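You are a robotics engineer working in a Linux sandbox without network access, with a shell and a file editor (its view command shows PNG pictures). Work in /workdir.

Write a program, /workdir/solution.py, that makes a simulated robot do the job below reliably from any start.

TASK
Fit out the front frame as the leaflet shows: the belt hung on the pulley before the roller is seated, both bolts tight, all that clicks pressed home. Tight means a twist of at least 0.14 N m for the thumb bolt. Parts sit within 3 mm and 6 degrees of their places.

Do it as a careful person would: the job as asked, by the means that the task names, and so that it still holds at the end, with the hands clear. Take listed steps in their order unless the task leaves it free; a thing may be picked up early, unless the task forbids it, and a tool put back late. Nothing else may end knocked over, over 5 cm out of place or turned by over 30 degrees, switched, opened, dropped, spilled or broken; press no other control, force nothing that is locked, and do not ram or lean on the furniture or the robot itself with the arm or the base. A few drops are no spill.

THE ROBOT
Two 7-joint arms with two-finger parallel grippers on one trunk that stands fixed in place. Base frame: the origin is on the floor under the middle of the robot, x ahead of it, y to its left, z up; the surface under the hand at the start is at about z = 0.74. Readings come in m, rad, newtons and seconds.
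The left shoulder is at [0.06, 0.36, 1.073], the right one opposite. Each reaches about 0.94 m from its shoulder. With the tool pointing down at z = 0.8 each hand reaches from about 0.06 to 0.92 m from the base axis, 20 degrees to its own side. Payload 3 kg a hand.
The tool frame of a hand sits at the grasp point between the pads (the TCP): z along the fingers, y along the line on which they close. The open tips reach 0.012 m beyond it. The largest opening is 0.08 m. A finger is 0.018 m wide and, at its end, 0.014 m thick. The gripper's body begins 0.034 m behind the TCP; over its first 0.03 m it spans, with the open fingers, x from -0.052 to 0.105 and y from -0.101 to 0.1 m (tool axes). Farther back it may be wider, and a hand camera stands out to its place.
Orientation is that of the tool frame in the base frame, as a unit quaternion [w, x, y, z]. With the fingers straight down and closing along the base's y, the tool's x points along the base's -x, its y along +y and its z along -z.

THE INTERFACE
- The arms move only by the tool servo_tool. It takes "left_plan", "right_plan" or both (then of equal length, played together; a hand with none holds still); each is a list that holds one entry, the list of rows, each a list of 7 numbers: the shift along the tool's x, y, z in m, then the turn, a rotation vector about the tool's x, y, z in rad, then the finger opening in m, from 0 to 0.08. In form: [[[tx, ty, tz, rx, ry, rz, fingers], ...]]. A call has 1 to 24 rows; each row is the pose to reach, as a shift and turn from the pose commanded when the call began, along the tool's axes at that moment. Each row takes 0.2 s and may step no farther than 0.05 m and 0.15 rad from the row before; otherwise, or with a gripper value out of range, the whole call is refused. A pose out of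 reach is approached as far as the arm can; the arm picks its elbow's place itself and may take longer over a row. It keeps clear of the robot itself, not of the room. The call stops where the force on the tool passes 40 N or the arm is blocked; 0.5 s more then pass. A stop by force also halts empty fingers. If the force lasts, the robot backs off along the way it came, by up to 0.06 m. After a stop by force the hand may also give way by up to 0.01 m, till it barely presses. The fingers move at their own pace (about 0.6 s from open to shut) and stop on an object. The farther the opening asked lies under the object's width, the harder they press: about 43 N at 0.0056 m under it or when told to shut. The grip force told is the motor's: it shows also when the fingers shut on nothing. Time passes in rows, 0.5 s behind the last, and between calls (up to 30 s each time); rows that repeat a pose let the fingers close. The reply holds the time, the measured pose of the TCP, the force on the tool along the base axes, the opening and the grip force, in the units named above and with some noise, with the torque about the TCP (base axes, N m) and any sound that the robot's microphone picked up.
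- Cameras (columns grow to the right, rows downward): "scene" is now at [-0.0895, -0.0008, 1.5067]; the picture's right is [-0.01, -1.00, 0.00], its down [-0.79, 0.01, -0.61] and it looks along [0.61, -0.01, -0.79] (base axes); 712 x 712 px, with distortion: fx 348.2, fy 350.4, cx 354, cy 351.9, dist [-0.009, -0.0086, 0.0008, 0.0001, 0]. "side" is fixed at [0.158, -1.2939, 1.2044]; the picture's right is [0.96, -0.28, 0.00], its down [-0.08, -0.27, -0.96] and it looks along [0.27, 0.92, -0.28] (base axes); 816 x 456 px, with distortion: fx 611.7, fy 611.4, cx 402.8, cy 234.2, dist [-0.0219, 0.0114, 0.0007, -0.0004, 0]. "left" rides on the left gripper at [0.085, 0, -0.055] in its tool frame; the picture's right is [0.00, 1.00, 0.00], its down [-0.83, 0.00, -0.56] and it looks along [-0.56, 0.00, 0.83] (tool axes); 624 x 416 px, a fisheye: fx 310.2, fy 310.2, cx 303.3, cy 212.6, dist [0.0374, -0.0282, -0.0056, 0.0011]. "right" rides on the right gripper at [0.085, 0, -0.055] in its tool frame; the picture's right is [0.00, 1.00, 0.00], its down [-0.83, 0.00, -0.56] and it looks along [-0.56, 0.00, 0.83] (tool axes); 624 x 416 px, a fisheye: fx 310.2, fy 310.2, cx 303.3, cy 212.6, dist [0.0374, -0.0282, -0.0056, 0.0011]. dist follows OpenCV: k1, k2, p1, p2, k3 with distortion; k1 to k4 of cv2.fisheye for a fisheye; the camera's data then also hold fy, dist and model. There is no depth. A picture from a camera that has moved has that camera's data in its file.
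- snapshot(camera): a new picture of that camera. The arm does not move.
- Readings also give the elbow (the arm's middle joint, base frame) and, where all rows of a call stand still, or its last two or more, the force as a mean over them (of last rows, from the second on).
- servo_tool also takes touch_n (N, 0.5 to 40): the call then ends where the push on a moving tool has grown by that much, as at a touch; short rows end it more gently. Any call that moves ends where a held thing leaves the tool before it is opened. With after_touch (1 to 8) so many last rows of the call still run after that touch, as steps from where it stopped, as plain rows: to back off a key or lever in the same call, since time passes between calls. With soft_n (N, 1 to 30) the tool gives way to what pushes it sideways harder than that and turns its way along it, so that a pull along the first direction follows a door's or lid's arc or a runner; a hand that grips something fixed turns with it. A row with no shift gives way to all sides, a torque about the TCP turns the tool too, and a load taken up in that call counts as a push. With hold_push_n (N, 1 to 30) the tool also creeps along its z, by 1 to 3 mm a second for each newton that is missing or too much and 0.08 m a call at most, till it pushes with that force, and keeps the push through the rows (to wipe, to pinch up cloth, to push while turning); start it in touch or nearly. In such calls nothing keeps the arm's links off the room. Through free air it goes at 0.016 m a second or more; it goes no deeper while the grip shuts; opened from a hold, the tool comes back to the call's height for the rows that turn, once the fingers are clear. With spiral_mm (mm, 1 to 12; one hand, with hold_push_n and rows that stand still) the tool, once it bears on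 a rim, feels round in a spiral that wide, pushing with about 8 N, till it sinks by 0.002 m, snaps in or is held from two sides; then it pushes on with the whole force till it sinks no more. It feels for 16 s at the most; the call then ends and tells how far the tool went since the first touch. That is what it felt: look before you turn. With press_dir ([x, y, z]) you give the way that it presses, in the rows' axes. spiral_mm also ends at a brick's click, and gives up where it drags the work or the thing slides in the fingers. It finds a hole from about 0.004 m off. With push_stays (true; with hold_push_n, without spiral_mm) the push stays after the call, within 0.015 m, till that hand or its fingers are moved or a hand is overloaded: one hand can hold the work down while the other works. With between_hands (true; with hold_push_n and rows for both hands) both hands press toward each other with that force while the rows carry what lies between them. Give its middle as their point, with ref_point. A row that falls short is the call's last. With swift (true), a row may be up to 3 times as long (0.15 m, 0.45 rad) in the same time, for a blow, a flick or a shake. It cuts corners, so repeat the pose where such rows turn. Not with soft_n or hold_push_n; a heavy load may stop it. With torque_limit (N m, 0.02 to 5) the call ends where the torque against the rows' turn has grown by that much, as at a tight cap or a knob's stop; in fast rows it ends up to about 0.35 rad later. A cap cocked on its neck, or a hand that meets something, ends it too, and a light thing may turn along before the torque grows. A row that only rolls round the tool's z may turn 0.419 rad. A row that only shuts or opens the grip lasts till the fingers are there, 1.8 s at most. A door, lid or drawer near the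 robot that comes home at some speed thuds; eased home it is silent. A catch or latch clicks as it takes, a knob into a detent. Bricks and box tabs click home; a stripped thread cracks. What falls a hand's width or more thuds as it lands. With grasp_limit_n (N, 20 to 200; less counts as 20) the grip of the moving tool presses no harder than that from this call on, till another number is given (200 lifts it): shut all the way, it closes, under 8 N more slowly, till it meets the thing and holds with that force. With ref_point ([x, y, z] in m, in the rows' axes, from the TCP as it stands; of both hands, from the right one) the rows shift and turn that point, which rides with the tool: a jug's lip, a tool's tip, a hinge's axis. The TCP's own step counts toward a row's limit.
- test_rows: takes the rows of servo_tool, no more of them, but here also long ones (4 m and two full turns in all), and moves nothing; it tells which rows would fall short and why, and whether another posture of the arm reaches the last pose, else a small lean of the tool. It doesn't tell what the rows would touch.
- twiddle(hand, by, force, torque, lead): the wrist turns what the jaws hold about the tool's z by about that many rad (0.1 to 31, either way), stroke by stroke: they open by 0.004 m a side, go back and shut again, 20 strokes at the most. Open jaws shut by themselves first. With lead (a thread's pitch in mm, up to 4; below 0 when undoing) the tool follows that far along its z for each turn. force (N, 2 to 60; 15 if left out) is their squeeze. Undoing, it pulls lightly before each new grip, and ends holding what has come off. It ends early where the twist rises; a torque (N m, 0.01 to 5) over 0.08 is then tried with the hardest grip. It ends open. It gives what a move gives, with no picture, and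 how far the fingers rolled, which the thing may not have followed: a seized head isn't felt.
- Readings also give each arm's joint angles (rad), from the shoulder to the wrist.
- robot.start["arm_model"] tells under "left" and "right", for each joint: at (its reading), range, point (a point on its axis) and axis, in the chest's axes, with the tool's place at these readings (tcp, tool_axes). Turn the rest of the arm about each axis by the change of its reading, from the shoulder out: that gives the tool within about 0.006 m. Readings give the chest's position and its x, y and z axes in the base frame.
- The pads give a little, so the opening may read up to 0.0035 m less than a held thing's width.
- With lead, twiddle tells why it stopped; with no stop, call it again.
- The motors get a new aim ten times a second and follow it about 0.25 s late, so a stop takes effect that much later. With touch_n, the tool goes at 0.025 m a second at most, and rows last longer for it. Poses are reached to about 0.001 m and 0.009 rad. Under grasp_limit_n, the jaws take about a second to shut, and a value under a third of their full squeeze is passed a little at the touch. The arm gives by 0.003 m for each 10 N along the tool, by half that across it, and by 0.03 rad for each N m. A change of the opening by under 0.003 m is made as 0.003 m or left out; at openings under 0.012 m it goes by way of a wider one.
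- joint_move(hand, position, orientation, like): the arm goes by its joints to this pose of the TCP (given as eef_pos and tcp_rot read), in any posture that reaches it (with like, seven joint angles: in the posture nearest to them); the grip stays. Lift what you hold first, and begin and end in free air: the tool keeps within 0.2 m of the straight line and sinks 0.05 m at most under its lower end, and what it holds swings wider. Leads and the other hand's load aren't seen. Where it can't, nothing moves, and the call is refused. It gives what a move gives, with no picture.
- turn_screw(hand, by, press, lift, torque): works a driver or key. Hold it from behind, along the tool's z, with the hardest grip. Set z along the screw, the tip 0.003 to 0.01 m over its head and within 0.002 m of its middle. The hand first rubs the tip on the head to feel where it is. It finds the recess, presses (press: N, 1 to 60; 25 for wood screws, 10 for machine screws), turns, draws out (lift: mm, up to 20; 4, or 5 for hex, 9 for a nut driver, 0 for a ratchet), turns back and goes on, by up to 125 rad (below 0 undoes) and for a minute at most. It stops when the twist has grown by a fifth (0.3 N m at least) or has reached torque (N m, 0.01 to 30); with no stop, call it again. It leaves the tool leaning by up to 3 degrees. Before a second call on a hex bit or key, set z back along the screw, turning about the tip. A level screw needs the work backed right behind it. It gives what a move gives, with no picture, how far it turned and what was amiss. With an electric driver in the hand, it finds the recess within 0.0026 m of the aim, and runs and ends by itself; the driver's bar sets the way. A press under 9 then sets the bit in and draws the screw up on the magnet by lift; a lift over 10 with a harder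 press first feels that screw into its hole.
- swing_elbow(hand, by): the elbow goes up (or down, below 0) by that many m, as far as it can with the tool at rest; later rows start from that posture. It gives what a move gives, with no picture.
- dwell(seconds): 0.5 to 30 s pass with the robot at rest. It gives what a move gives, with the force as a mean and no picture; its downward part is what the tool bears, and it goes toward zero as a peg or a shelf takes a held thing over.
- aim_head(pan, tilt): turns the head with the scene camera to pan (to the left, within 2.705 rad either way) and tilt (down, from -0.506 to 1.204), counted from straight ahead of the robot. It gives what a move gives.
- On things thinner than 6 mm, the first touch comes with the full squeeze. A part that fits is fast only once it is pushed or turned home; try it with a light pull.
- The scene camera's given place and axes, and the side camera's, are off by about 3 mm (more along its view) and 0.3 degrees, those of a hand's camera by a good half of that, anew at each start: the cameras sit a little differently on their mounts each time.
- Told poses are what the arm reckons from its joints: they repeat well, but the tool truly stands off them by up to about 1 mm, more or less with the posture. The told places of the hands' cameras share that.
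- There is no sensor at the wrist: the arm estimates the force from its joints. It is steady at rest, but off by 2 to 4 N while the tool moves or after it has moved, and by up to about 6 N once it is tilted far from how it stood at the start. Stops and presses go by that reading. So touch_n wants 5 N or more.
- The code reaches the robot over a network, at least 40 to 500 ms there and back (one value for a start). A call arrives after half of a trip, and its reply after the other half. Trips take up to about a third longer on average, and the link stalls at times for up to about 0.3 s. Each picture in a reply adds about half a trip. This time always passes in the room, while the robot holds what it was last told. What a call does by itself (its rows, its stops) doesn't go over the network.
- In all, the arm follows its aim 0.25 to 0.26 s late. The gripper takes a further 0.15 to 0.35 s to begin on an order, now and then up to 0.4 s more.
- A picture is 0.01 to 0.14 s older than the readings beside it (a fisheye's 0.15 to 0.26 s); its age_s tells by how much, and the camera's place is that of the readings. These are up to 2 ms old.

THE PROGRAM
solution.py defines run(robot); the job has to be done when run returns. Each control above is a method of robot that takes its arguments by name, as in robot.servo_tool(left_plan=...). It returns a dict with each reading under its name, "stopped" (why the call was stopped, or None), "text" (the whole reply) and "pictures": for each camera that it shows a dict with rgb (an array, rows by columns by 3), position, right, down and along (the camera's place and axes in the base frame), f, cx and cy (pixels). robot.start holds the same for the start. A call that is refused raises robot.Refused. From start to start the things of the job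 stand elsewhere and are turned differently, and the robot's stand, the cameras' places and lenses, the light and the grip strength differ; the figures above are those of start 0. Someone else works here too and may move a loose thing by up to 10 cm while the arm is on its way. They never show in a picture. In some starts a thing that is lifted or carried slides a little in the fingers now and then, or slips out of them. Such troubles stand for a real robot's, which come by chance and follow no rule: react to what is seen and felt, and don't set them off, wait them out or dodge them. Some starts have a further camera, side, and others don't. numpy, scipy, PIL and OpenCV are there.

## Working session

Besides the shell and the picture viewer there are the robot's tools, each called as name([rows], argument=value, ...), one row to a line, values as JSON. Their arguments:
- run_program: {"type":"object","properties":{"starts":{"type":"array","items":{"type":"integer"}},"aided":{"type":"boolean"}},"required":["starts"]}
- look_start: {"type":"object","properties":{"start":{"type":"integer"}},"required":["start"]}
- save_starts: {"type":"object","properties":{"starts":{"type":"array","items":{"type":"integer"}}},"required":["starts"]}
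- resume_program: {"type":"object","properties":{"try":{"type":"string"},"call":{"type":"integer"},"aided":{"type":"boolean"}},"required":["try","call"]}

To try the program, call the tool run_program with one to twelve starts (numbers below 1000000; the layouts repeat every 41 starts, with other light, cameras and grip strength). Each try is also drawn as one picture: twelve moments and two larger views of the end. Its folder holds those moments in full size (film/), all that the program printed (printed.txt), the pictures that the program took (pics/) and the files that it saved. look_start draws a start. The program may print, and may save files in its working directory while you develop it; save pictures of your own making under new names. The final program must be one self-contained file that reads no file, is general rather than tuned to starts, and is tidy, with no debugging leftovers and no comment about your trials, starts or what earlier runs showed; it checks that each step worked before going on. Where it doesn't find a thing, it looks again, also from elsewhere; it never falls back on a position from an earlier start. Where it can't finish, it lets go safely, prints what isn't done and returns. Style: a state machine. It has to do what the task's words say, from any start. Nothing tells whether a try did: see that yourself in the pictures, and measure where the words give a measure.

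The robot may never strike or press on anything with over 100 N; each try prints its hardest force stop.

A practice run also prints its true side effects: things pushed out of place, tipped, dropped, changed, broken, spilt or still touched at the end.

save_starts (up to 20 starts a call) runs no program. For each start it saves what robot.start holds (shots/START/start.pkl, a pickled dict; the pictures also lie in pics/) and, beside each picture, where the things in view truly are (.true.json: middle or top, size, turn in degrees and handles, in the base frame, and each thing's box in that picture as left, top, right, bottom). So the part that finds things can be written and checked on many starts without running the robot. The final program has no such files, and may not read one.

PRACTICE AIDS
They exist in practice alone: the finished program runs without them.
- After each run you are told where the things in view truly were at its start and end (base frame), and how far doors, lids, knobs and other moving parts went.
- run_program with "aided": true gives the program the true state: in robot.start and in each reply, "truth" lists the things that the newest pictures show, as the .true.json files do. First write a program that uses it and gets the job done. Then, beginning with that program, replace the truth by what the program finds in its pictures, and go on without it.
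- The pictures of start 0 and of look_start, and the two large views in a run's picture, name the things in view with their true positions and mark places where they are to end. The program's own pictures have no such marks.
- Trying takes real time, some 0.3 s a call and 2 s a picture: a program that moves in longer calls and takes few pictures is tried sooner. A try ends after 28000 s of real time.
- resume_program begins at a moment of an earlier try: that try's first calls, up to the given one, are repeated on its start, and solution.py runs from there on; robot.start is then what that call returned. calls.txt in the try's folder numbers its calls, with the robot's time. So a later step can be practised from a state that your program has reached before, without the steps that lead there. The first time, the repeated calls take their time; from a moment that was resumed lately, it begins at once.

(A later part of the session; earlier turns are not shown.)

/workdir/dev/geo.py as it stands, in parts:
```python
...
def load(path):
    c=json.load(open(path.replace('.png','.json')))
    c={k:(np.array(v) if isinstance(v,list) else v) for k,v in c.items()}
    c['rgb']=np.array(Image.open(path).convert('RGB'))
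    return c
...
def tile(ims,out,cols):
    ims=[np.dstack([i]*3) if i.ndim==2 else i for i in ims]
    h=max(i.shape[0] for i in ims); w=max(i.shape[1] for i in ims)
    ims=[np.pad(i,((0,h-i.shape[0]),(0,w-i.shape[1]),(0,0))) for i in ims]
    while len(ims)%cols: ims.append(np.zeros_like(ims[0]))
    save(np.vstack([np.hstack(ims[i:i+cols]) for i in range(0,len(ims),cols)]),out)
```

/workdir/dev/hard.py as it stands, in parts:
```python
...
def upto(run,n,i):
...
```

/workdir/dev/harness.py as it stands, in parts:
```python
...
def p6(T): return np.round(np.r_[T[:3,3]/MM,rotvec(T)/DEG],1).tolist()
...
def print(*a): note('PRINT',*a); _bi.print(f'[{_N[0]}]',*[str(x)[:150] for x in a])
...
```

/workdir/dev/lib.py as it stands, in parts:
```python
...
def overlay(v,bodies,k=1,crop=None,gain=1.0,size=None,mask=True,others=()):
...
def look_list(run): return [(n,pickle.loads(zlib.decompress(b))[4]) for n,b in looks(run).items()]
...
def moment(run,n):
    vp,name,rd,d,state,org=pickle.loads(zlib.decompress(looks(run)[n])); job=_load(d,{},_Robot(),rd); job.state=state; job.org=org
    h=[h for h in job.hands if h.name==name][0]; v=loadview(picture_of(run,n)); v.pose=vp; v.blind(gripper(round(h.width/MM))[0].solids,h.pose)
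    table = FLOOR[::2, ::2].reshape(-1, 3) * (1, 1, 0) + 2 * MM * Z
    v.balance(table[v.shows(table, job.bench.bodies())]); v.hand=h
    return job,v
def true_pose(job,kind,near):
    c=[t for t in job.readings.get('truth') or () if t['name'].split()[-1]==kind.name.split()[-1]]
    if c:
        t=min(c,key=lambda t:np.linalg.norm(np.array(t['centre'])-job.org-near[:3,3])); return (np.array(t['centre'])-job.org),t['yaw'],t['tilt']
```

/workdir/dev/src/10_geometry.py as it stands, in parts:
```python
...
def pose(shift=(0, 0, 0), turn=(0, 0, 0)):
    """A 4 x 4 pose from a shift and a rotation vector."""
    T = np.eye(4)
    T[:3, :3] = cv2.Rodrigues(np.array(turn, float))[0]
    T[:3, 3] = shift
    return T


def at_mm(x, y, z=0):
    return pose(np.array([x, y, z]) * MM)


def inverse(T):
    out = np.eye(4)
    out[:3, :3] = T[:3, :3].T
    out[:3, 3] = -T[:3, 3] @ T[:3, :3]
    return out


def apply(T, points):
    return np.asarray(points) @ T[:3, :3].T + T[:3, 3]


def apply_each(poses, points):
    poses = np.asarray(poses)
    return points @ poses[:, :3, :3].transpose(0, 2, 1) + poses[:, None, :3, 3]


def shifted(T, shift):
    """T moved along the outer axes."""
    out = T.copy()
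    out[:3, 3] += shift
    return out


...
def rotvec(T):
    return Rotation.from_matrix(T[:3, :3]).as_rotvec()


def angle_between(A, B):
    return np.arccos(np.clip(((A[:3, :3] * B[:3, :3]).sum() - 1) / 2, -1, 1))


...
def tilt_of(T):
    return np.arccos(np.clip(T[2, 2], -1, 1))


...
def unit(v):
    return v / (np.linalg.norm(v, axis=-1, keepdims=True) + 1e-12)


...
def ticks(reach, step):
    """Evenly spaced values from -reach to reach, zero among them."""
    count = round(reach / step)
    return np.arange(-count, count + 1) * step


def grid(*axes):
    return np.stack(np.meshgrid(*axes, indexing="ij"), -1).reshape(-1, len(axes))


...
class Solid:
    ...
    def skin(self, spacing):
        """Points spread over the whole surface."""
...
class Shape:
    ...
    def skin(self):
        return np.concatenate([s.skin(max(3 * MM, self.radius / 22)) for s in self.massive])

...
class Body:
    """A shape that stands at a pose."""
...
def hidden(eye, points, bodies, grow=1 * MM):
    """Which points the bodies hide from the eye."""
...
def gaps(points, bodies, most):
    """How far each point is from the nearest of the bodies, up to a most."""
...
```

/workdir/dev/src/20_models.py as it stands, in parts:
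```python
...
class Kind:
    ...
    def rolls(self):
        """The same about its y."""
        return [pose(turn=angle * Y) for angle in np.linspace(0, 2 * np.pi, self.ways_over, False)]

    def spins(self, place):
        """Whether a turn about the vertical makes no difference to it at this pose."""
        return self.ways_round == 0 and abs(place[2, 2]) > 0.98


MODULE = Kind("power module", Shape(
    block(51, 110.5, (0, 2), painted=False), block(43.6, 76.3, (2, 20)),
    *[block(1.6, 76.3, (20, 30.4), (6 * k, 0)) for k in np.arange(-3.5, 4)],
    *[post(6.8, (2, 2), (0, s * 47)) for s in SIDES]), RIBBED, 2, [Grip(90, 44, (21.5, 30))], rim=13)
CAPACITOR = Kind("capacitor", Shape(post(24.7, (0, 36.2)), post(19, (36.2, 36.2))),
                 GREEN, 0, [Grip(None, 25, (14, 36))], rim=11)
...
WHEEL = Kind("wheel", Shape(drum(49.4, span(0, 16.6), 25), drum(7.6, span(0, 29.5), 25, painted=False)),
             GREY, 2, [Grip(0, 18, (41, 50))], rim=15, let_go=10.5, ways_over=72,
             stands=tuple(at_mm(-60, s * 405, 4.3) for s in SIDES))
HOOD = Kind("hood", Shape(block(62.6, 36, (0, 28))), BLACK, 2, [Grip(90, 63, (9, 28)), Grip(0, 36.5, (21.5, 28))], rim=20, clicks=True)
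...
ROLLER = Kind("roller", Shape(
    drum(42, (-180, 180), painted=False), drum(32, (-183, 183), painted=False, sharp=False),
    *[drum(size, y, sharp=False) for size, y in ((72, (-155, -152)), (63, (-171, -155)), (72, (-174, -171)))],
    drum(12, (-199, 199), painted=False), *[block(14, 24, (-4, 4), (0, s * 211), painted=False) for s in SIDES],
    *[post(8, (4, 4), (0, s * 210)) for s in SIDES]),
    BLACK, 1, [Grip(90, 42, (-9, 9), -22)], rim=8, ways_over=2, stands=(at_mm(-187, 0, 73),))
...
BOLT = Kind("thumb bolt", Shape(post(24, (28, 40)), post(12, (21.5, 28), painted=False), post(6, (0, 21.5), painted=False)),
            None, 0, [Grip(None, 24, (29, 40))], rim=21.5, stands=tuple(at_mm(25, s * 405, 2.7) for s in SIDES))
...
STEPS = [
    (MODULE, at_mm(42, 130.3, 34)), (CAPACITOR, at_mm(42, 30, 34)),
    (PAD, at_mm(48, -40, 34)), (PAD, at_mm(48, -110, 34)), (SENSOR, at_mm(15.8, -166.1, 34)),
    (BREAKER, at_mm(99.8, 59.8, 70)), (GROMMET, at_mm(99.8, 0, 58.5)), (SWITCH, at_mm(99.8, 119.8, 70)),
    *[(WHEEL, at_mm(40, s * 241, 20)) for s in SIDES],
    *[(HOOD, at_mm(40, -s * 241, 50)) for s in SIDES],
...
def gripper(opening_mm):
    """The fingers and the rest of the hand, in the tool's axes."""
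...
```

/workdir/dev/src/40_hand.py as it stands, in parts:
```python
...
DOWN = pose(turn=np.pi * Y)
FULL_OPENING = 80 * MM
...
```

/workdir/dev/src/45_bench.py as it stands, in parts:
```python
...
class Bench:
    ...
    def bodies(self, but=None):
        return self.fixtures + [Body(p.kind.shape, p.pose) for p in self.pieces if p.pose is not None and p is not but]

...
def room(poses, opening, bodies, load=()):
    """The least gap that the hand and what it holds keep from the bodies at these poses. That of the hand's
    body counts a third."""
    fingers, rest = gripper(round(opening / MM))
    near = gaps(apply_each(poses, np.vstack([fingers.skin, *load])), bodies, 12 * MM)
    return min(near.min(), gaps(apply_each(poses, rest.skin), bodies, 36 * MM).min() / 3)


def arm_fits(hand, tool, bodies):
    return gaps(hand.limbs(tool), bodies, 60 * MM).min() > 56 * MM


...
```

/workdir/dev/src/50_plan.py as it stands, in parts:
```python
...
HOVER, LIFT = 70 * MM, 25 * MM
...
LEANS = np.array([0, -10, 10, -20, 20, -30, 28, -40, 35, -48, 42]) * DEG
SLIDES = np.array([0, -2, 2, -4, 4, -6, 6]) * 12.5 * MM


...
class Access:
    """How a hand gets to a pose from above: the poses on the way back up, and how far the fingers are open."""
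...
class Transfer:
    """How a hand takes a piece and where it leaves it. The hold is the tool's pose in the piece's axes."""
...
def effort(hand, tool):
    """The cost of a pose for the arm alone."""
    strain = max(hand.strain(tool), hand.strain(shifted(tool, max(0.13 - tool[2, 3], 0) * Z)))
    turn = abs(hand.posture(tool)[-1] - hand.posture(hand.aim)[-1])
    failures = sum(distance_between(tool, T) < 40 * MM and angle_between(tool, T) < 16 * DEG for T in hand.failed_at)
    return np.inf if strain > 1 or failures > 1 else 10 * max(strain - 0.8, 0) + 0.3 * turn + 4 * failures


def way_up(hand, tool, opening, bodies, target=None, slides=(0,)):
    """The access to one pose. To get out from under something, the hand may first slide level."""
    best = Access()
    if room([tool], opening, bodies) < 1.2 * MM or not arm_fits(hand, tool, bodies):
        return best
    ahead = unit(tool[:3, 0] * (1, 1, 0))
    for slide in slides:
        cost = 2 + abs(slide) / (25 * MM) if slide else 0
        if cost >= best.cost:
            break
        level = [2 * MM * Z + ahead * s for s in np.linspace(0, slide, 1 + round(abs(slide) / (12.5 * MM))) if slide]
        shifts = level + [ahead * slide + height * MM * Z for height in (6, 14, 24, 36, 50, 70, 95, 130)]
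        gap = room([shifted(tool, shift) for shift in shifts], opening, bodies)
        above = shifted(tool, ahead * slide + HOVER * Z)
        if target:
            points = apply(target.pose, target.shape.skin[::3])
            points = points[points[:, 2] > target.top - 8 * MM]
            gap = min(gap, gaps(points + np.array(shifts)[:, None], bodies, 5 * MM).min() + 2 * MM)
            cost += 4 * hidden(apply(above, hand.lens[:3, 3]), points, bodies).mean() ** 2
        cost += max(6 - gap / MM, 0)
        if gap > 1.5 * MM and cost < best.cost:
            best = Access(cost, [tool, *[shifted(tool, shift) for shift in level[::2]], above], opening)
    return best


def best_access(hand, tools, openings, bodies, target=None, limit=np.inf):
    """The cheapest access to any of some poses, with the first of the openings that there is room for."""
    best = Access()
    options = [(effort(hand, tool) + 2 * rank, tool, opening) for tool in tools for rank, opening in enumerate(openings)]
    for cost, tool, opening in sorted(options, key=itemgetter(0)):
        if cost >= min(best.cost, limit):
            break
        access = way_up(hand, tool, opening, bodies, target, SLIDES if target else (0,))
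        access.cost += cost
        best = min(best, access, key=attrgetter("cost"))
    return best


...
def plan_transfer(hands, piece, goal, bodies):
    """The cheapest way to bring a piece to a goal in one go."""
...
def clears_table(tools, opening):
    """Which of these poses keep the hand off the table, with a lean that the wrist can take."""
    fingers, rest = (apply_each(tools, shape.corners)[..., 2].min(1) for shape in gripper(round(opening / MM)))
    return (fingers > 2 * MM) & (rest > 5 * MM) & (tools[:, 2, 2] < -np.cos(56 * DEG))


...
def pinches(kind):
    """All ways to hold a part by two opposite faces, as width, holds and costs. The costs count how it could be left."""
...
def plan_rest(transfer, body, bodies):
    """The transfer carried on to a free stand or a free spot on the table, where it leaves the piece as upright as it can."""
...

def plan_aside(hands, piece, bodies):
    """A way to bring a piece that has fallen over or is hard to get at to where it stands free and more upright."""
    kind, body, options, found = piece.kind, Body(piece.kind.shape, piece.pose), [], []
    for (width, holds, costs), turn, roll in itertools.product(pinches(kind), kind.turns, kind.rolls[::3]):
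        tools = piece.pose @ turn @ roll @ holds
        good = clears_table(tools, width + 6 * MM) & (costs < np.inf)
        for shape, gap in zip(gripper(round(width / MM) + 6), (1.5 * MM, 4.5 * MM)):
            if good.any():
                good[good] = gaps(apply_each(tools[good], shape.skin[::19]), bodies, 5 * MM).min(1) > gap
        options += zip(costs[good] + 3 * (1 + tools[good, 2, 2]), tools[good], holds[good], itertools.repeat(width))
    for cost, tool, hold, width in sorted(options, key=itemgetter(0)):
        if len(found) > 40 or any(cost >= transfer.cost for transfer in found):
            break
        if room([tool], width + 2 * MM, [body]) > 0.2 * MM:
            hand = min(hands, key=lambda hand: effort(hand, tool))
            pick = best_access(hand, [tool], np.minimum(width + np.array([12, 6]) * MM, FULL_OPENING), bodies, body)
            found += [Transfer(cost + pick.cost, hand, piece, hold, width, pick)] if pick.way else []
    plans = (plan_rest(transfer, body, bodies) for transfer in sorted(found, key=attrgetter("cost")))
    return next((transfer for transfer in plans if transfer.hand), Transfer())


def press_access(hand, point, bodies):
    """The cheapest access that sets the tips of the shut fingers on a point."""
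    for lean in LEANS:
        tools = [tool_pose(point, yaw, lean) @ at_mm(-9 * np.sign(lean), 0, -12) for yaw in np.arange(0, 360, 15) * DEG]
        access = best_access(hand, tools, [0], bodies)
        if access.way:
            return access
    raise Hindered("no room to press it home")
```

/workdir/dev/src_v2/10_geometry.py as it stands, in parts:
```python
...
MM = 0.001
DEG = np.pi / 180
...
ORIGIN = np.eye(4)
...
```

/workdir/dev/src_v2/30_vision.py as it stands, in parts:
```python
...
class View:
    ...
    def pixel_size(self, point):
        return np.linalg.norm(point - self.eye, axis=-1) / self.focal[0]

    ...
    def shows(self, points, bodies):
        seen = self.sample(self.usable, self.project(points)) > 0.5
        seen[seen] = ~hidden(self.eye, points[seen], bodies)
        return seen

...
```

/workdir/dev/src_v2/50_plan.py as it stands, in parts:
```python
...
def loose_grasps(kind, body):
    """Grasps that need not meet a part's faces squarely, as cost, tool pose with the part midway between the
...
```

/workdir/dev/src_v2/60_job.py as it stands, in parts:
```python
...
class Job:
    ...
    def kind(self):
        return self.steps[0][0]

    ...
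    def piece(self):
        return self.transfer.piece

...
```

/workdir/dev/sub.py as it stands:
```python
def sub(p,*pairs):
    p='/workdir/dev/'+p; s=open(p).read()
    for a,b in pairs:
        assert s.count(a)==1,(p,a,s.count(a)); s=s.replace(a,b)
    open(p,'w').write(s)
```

```bash
cd /workdir/dev; python - <<'E'
from sub import sub
s=open('src/50_plan.py').read()
a,b=s.index('def way_up'),s.index('def best_access')
s=s[:a]+'''def way_up(hand, tool, opening, bodies, target=None):
    """The access to one pose. To get a target out from under something, the hand may first draw back or slide level."""
    best = Access()
    if room([tool], opening, bodies) < 1.2 * MM or not arm_fits(hand, tool, bodies):
        return best
    ahead = unit(tool[:3, 0] * (1, 1, 0))
    for first in [0 * Z, -25 * MM * tool[:3, 2], *np.outer(SLIDES, ahead)] if target else [0 * Z]:
        count = round(np.linalg.norm(first) / (12.5 * MM))
        cost = count and 2 + count / 2
        if cost >= best.cost:
            break
        leg = [2 * MM * Z + share * first for share in np.linspace(0, 1, 1 + count) if count]
        shifts = leg + [first + height * MM * Z for height in (6, 14, 24, 36, 50, 70, 95, 130)]
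        poses, above = [shifted(tool, shift) for shift in shifts], shifted(tool, first + HOVER * Z)
        gap = room(poses, opening, bodies)
        if target and gap > 1.5 * MM:
            points = apply(target.pose, target.shape.skin[::3])
            points = points[points[:, 2] > target.top - 8 * MM]
            gap = min(gap, gaps(points + np.array(shifts)[:, None], bodies, 5 * MM).min() + 2 * MM,
                      2 * room([tool, *poses[:-4]], opening, [target]))
            cost += 4 * hidden(apply(above, hand.lens[:3, 3]), points, bodies).mean() ** 2
        cost += max(6 - gap / MM, 0)
        if gap > 1.5 * MM and cost < best.cost:
            best = Access(cost, [tool, *poses[:len(leg):2], above], opening)
    return best


'''+s[b:]
a,b=s.index('def plan_aside'),s.index('def press_access')
s=s[:a]+'''def loose_grasps(kind, place, bodies):
    """Grasps of a part that there seems to be room for, as cost, tool pose, hold, width and the opening needed,
    the cheapest first. They may be askew, since the closing fingers draw the part straight."""
    options = []
    for (width, holds, costs), turn, roll in itertools.product(pinches(kind), kind.turns, kind.rolls[::3]):
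        pads = place @ turn @ roll @ holds @ pose(3 * MM * Z)
        able = np.flatnonzero((pads[:, 2, 2] < -0.5) & (np.abs(pads[:, 2, 1]) < 0.6) & (costs < np.inf))
        for yaw, tip in SKEWS[(SKEWS[:, 0] == 0) | (not kind.spins(place))] if len(able) else ():
            tools = pads.copy()
            tools[:, :3, :3] = pose(turn=yaw * Z)[:3, :3] @ pads[:, :3, :3]
            tools, wide = tools[able] @ pose(turn=tip * X) @ pose(-3 * MM * Z), width + (16 * abs(yaw) + 8 * abs(tip)) * MM
            cost = costs[able] + 3 * (1 + tools[:, 2, 2]) + abs(yaw) / (7 * DEG) + abs(tip) / (3 * DEG)
            options += itertools.compress(zip(cost, tools, holds[able], *np.full((len(able), 2), (width, wide)).T),
                                          clears_table(tools, wide + 6 * MM))
    for batch in itertools.batched(sorted(options, key=itemgetter(0)), 500):
        tools, free = np.array([option[1] for option in batch]), np.ones(len(batch), bool)
        for shape, gap in zip(gripper(round(min(option[4] for option in batch) / MM) + 6)[::-1], (4.5 * MM, 1.5 * MM)):
            for every in 37, 5:
                if free.any():
                    free[free] = gaps(apply_each(tools[free], shape.skin[::every]), bodies, 5 * MM).min(1) > gap
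        yield from itertools.compress(batch, free)


def plan_aside(hands, piece, bodies):
    """A way to bring a piece that has fallen over or is hard to get at to where it stands free and more upright."""
    body, found = Body(piece.kind.shape, piece.pose), []
    for cost, tool, hold, width, wide in itertools.islice(loose_grasps(piece.kind, piece.pose, bodies), 400):
        if len(found) > 40 or any(cost >= transfer.cost for transfer in found):
            break
        openings = [w for w in np.minimum(wide + np.array([12, 6]) * MM, FULL_OPENING) if room([tool], w, [body]) > 1 * MM]
        if room([hold], width + 2 * MM, [Body(body.shape, ORIGIN)]) > 0.2 * MM:
            hand = min(hands, key=lambda hand: effort(hand, tool))
            pick = best_access(hand, [tool], openings, bodies, body)
            found += [Transfer(cost + pick.cost, hand, piece, hold, width, pick)] if pick.way else []
    plans = (plan_rest(transfer, body, bodies) for transfer in sorted(found, key=attrgetter("cost")))
    return next((transfer for transfer in plans if transfer.hand), Transfer())


'''+s[b:]
open('src/50_plan.py','w').write(s)
sub('src/50_plan.py',('target, SLIDES if target else (0,))','target)'),
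('SLIDES = np.array([0, -2, 2, -4, 4, -6, 6]) * 12.5 * MM\n','SLIDES = np.array([-25, 25, -50, 50, -75, 75]) * MM\nSKEWS = grid(ticks(45, 9), (0, -10, 10, -20, 20, -27, 27)) * DEG      # about the vertical and about the tool\'s x\n'))
E
cat > t15.py <<'E'
from hard import *
C=[c for c in pickle.load(open('hard.pkl','rb')) if c[3]==np.inf and STEPS[c[2]][0] is not MODULE]
def desc(tf,p):
    if not tf.hand: return 'none'
    d=rotvec(tf.pick.way[0]@inverse(tf.hold)@inverse(p.pose))/DEG
    P=tf.pick.way[0]@inverse(tf.hold); y=min(angle_between(P,p.pose@t) for t in p.kind.turns)/DEG
    return f'a{tf.cost:.0f}({tf.pick.cost:.0f}) sk{y:.0f} r{tilt_of(P)/DEG:.0f} l{tilt_of(tf.hold@DOWN)/DEG:.0f} w{len(tf.pick.way)}'
def case(i):
    job,p,goal=upto(*C[i][:3]); hands,b,kind=job.hands,job.bench.bodies(p),p.kind
    line=f'{i} {C[i][0][9:]} {kind.name.split()[-1]} {p6(p.pose)[[0,1,5]].round()}'; t=time.time()
    tf=plan_aside(hands,p,b); line+=f' {desc(tf,p)} {time.time()-t:.0f}s'
    if p.pose[0,3]<-.07 and tf.cost>11:
      for T in (at_mm(-187,-42*np.sign(p.pose[1,3]),73),):
        job.bench.first(ROLLER).pose=T; b=job.bench.bodies(p)
        tf=plan_transfer(hands,p,goal,b)
        line+=f' | D{tf.cost:.0f} {desc(plan_aside(hands,p,b),p)}'
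    print(line,flush=True)
from multiprocessing import Pool
if __name__=='__main__': Pool(2).map(case,[int(a) for a in sys.argv[1:]] or range(len(C)),1)
E
OMP_NUM_THREADS=1 timeout 570 python t15.py
```

```text
1 2 hood [ -46. -291.   32.] a4(2) sk0 r0 l35 w2 6s
2 3 sensor [-124. -163.   -4.] a9(4) sk27 r0 l10 w2 8s
0 2 switch [-160.  196.  115.] a17(10) sk9 r0 l50 w5 7s | D10 a5(4) sk0 r0 l30 w2
3 3 switch [-157.  188.   71.] none 6s | Dinf a11(7) sk18 r0 l45 w4
4 5 grommet [-145.  230.   56.] a9(4) sk27 r0 l30 w2 16s
6 7 breaker [-107. -152.    0.] a16(4) sk20 r20 l5 w2 1s | Dinf a16(4) sk20 r20 l10 w2
5 6 switch [-163.  184.   95.] none 4s | Dinf a11(5) sk27 r0 l45 w4
7 7 grommet [-166.  213.   79.] a10(7) sk9 r0 l30 w4 12s
8 7 switch [-214.  172.   99.] a8(5) sk9 r0 l40 w4 12s
10 9 cushion [  55. -258.   -0.] a15(8) sk0 r0 l50 w4 4s
9 8 grommet [-155.  225.   73.] a5(1) sk18 r0 l30 w2 8s
12 11 breaker [ -90. -161.   -0.] a15(3) sk20 r19 l15 w2 1s | Dinf a10(4) sk10 r9 l20 w2
13 11 grommet [-97. 270.  63.] a6(4) sk9 r0 l15 w2 7s
11 10 switch [-154.  205.   46.] a12(9) sk9 r0 l50 w5 11s | Dinf a4(2) sk0 r0 l40 w2
15 11 bumper [114. 276.  -0.] a14(4) sk10 r10 l15 w2 1s
14 11 hood [142.  76.  91.] a6(5) sk0 r0 l5 w2 9s
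16 12 breaker [-109. -149.    0.] a16(4) sk20 r20 l5 w2 1s | Dinf a17(5) sk20 r20 l10 w2
17 12 grommet [-155.  217.  109.] a8(6) sk0 r0 l40 w4 12s
18 13 grommet [-202.  201.   82.] a7(5) sk0 r0 l45 w4 14s
19 16 sensor [-126. -156.  167.] a7(4) sk9 r0 l15 w2 8s
```

```bash
cd /workdir/dev; cat > t16.py <<'E'
from lib import *
import lib; lib.note=lambda *a:0
S=[('018_start7',269,WHEEL),('018_start8',407,BOLT),('018_start9',273,WHEEL),('018_start14',298,HOOD),('017_start1',73,CAPACITOR)]
ims=[]
for run,n0,k in S:
    L=[n for n,s in look_list(run) if n>n0 and s=='SEARCH'][:8]
    ms=[moment(run,n) for n in L]; job=ms[0][0]; p=[p for p in job.bench.missing if p.kind is k][0]
    t=[x for x in (true_pose(j,k,pose(p.lost_at)) for j,v in ms) if x][0]; print(run,k.name,p.lost_at/MM,t[0]/MM,t[1:])
    vs=sorted([v for j,v in ms if v.shows(t[0][None],job.bench.bodies()).all()],key=lambda v:v.pixel_size(t[0]))
    vs=(vs*5)[:5]
    ims+=[overlay(v,[],300*v.pixel_size(t[0])/.11,t[0],1.2,(300,220)) for v in vs]
tile(ims,'/tmp/a.png',5)
E
OMP_NUM_THREADS=1 python t16.py
```

```text
Traceback (most recent call last):
  File "/workdir/dev/t16.py", line 7, in <module>
    ms=[moment(run,n) for n in L]; job=ms[0][0]; p=[p for p in job.bench.missing if p.kind is k][0]
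                                                   ~~~~~~~~~~~~~~~~~~~~~~~~~~~~~~~~~~~~~~~~~~~~~^^^
IndexError: list index out of range
```

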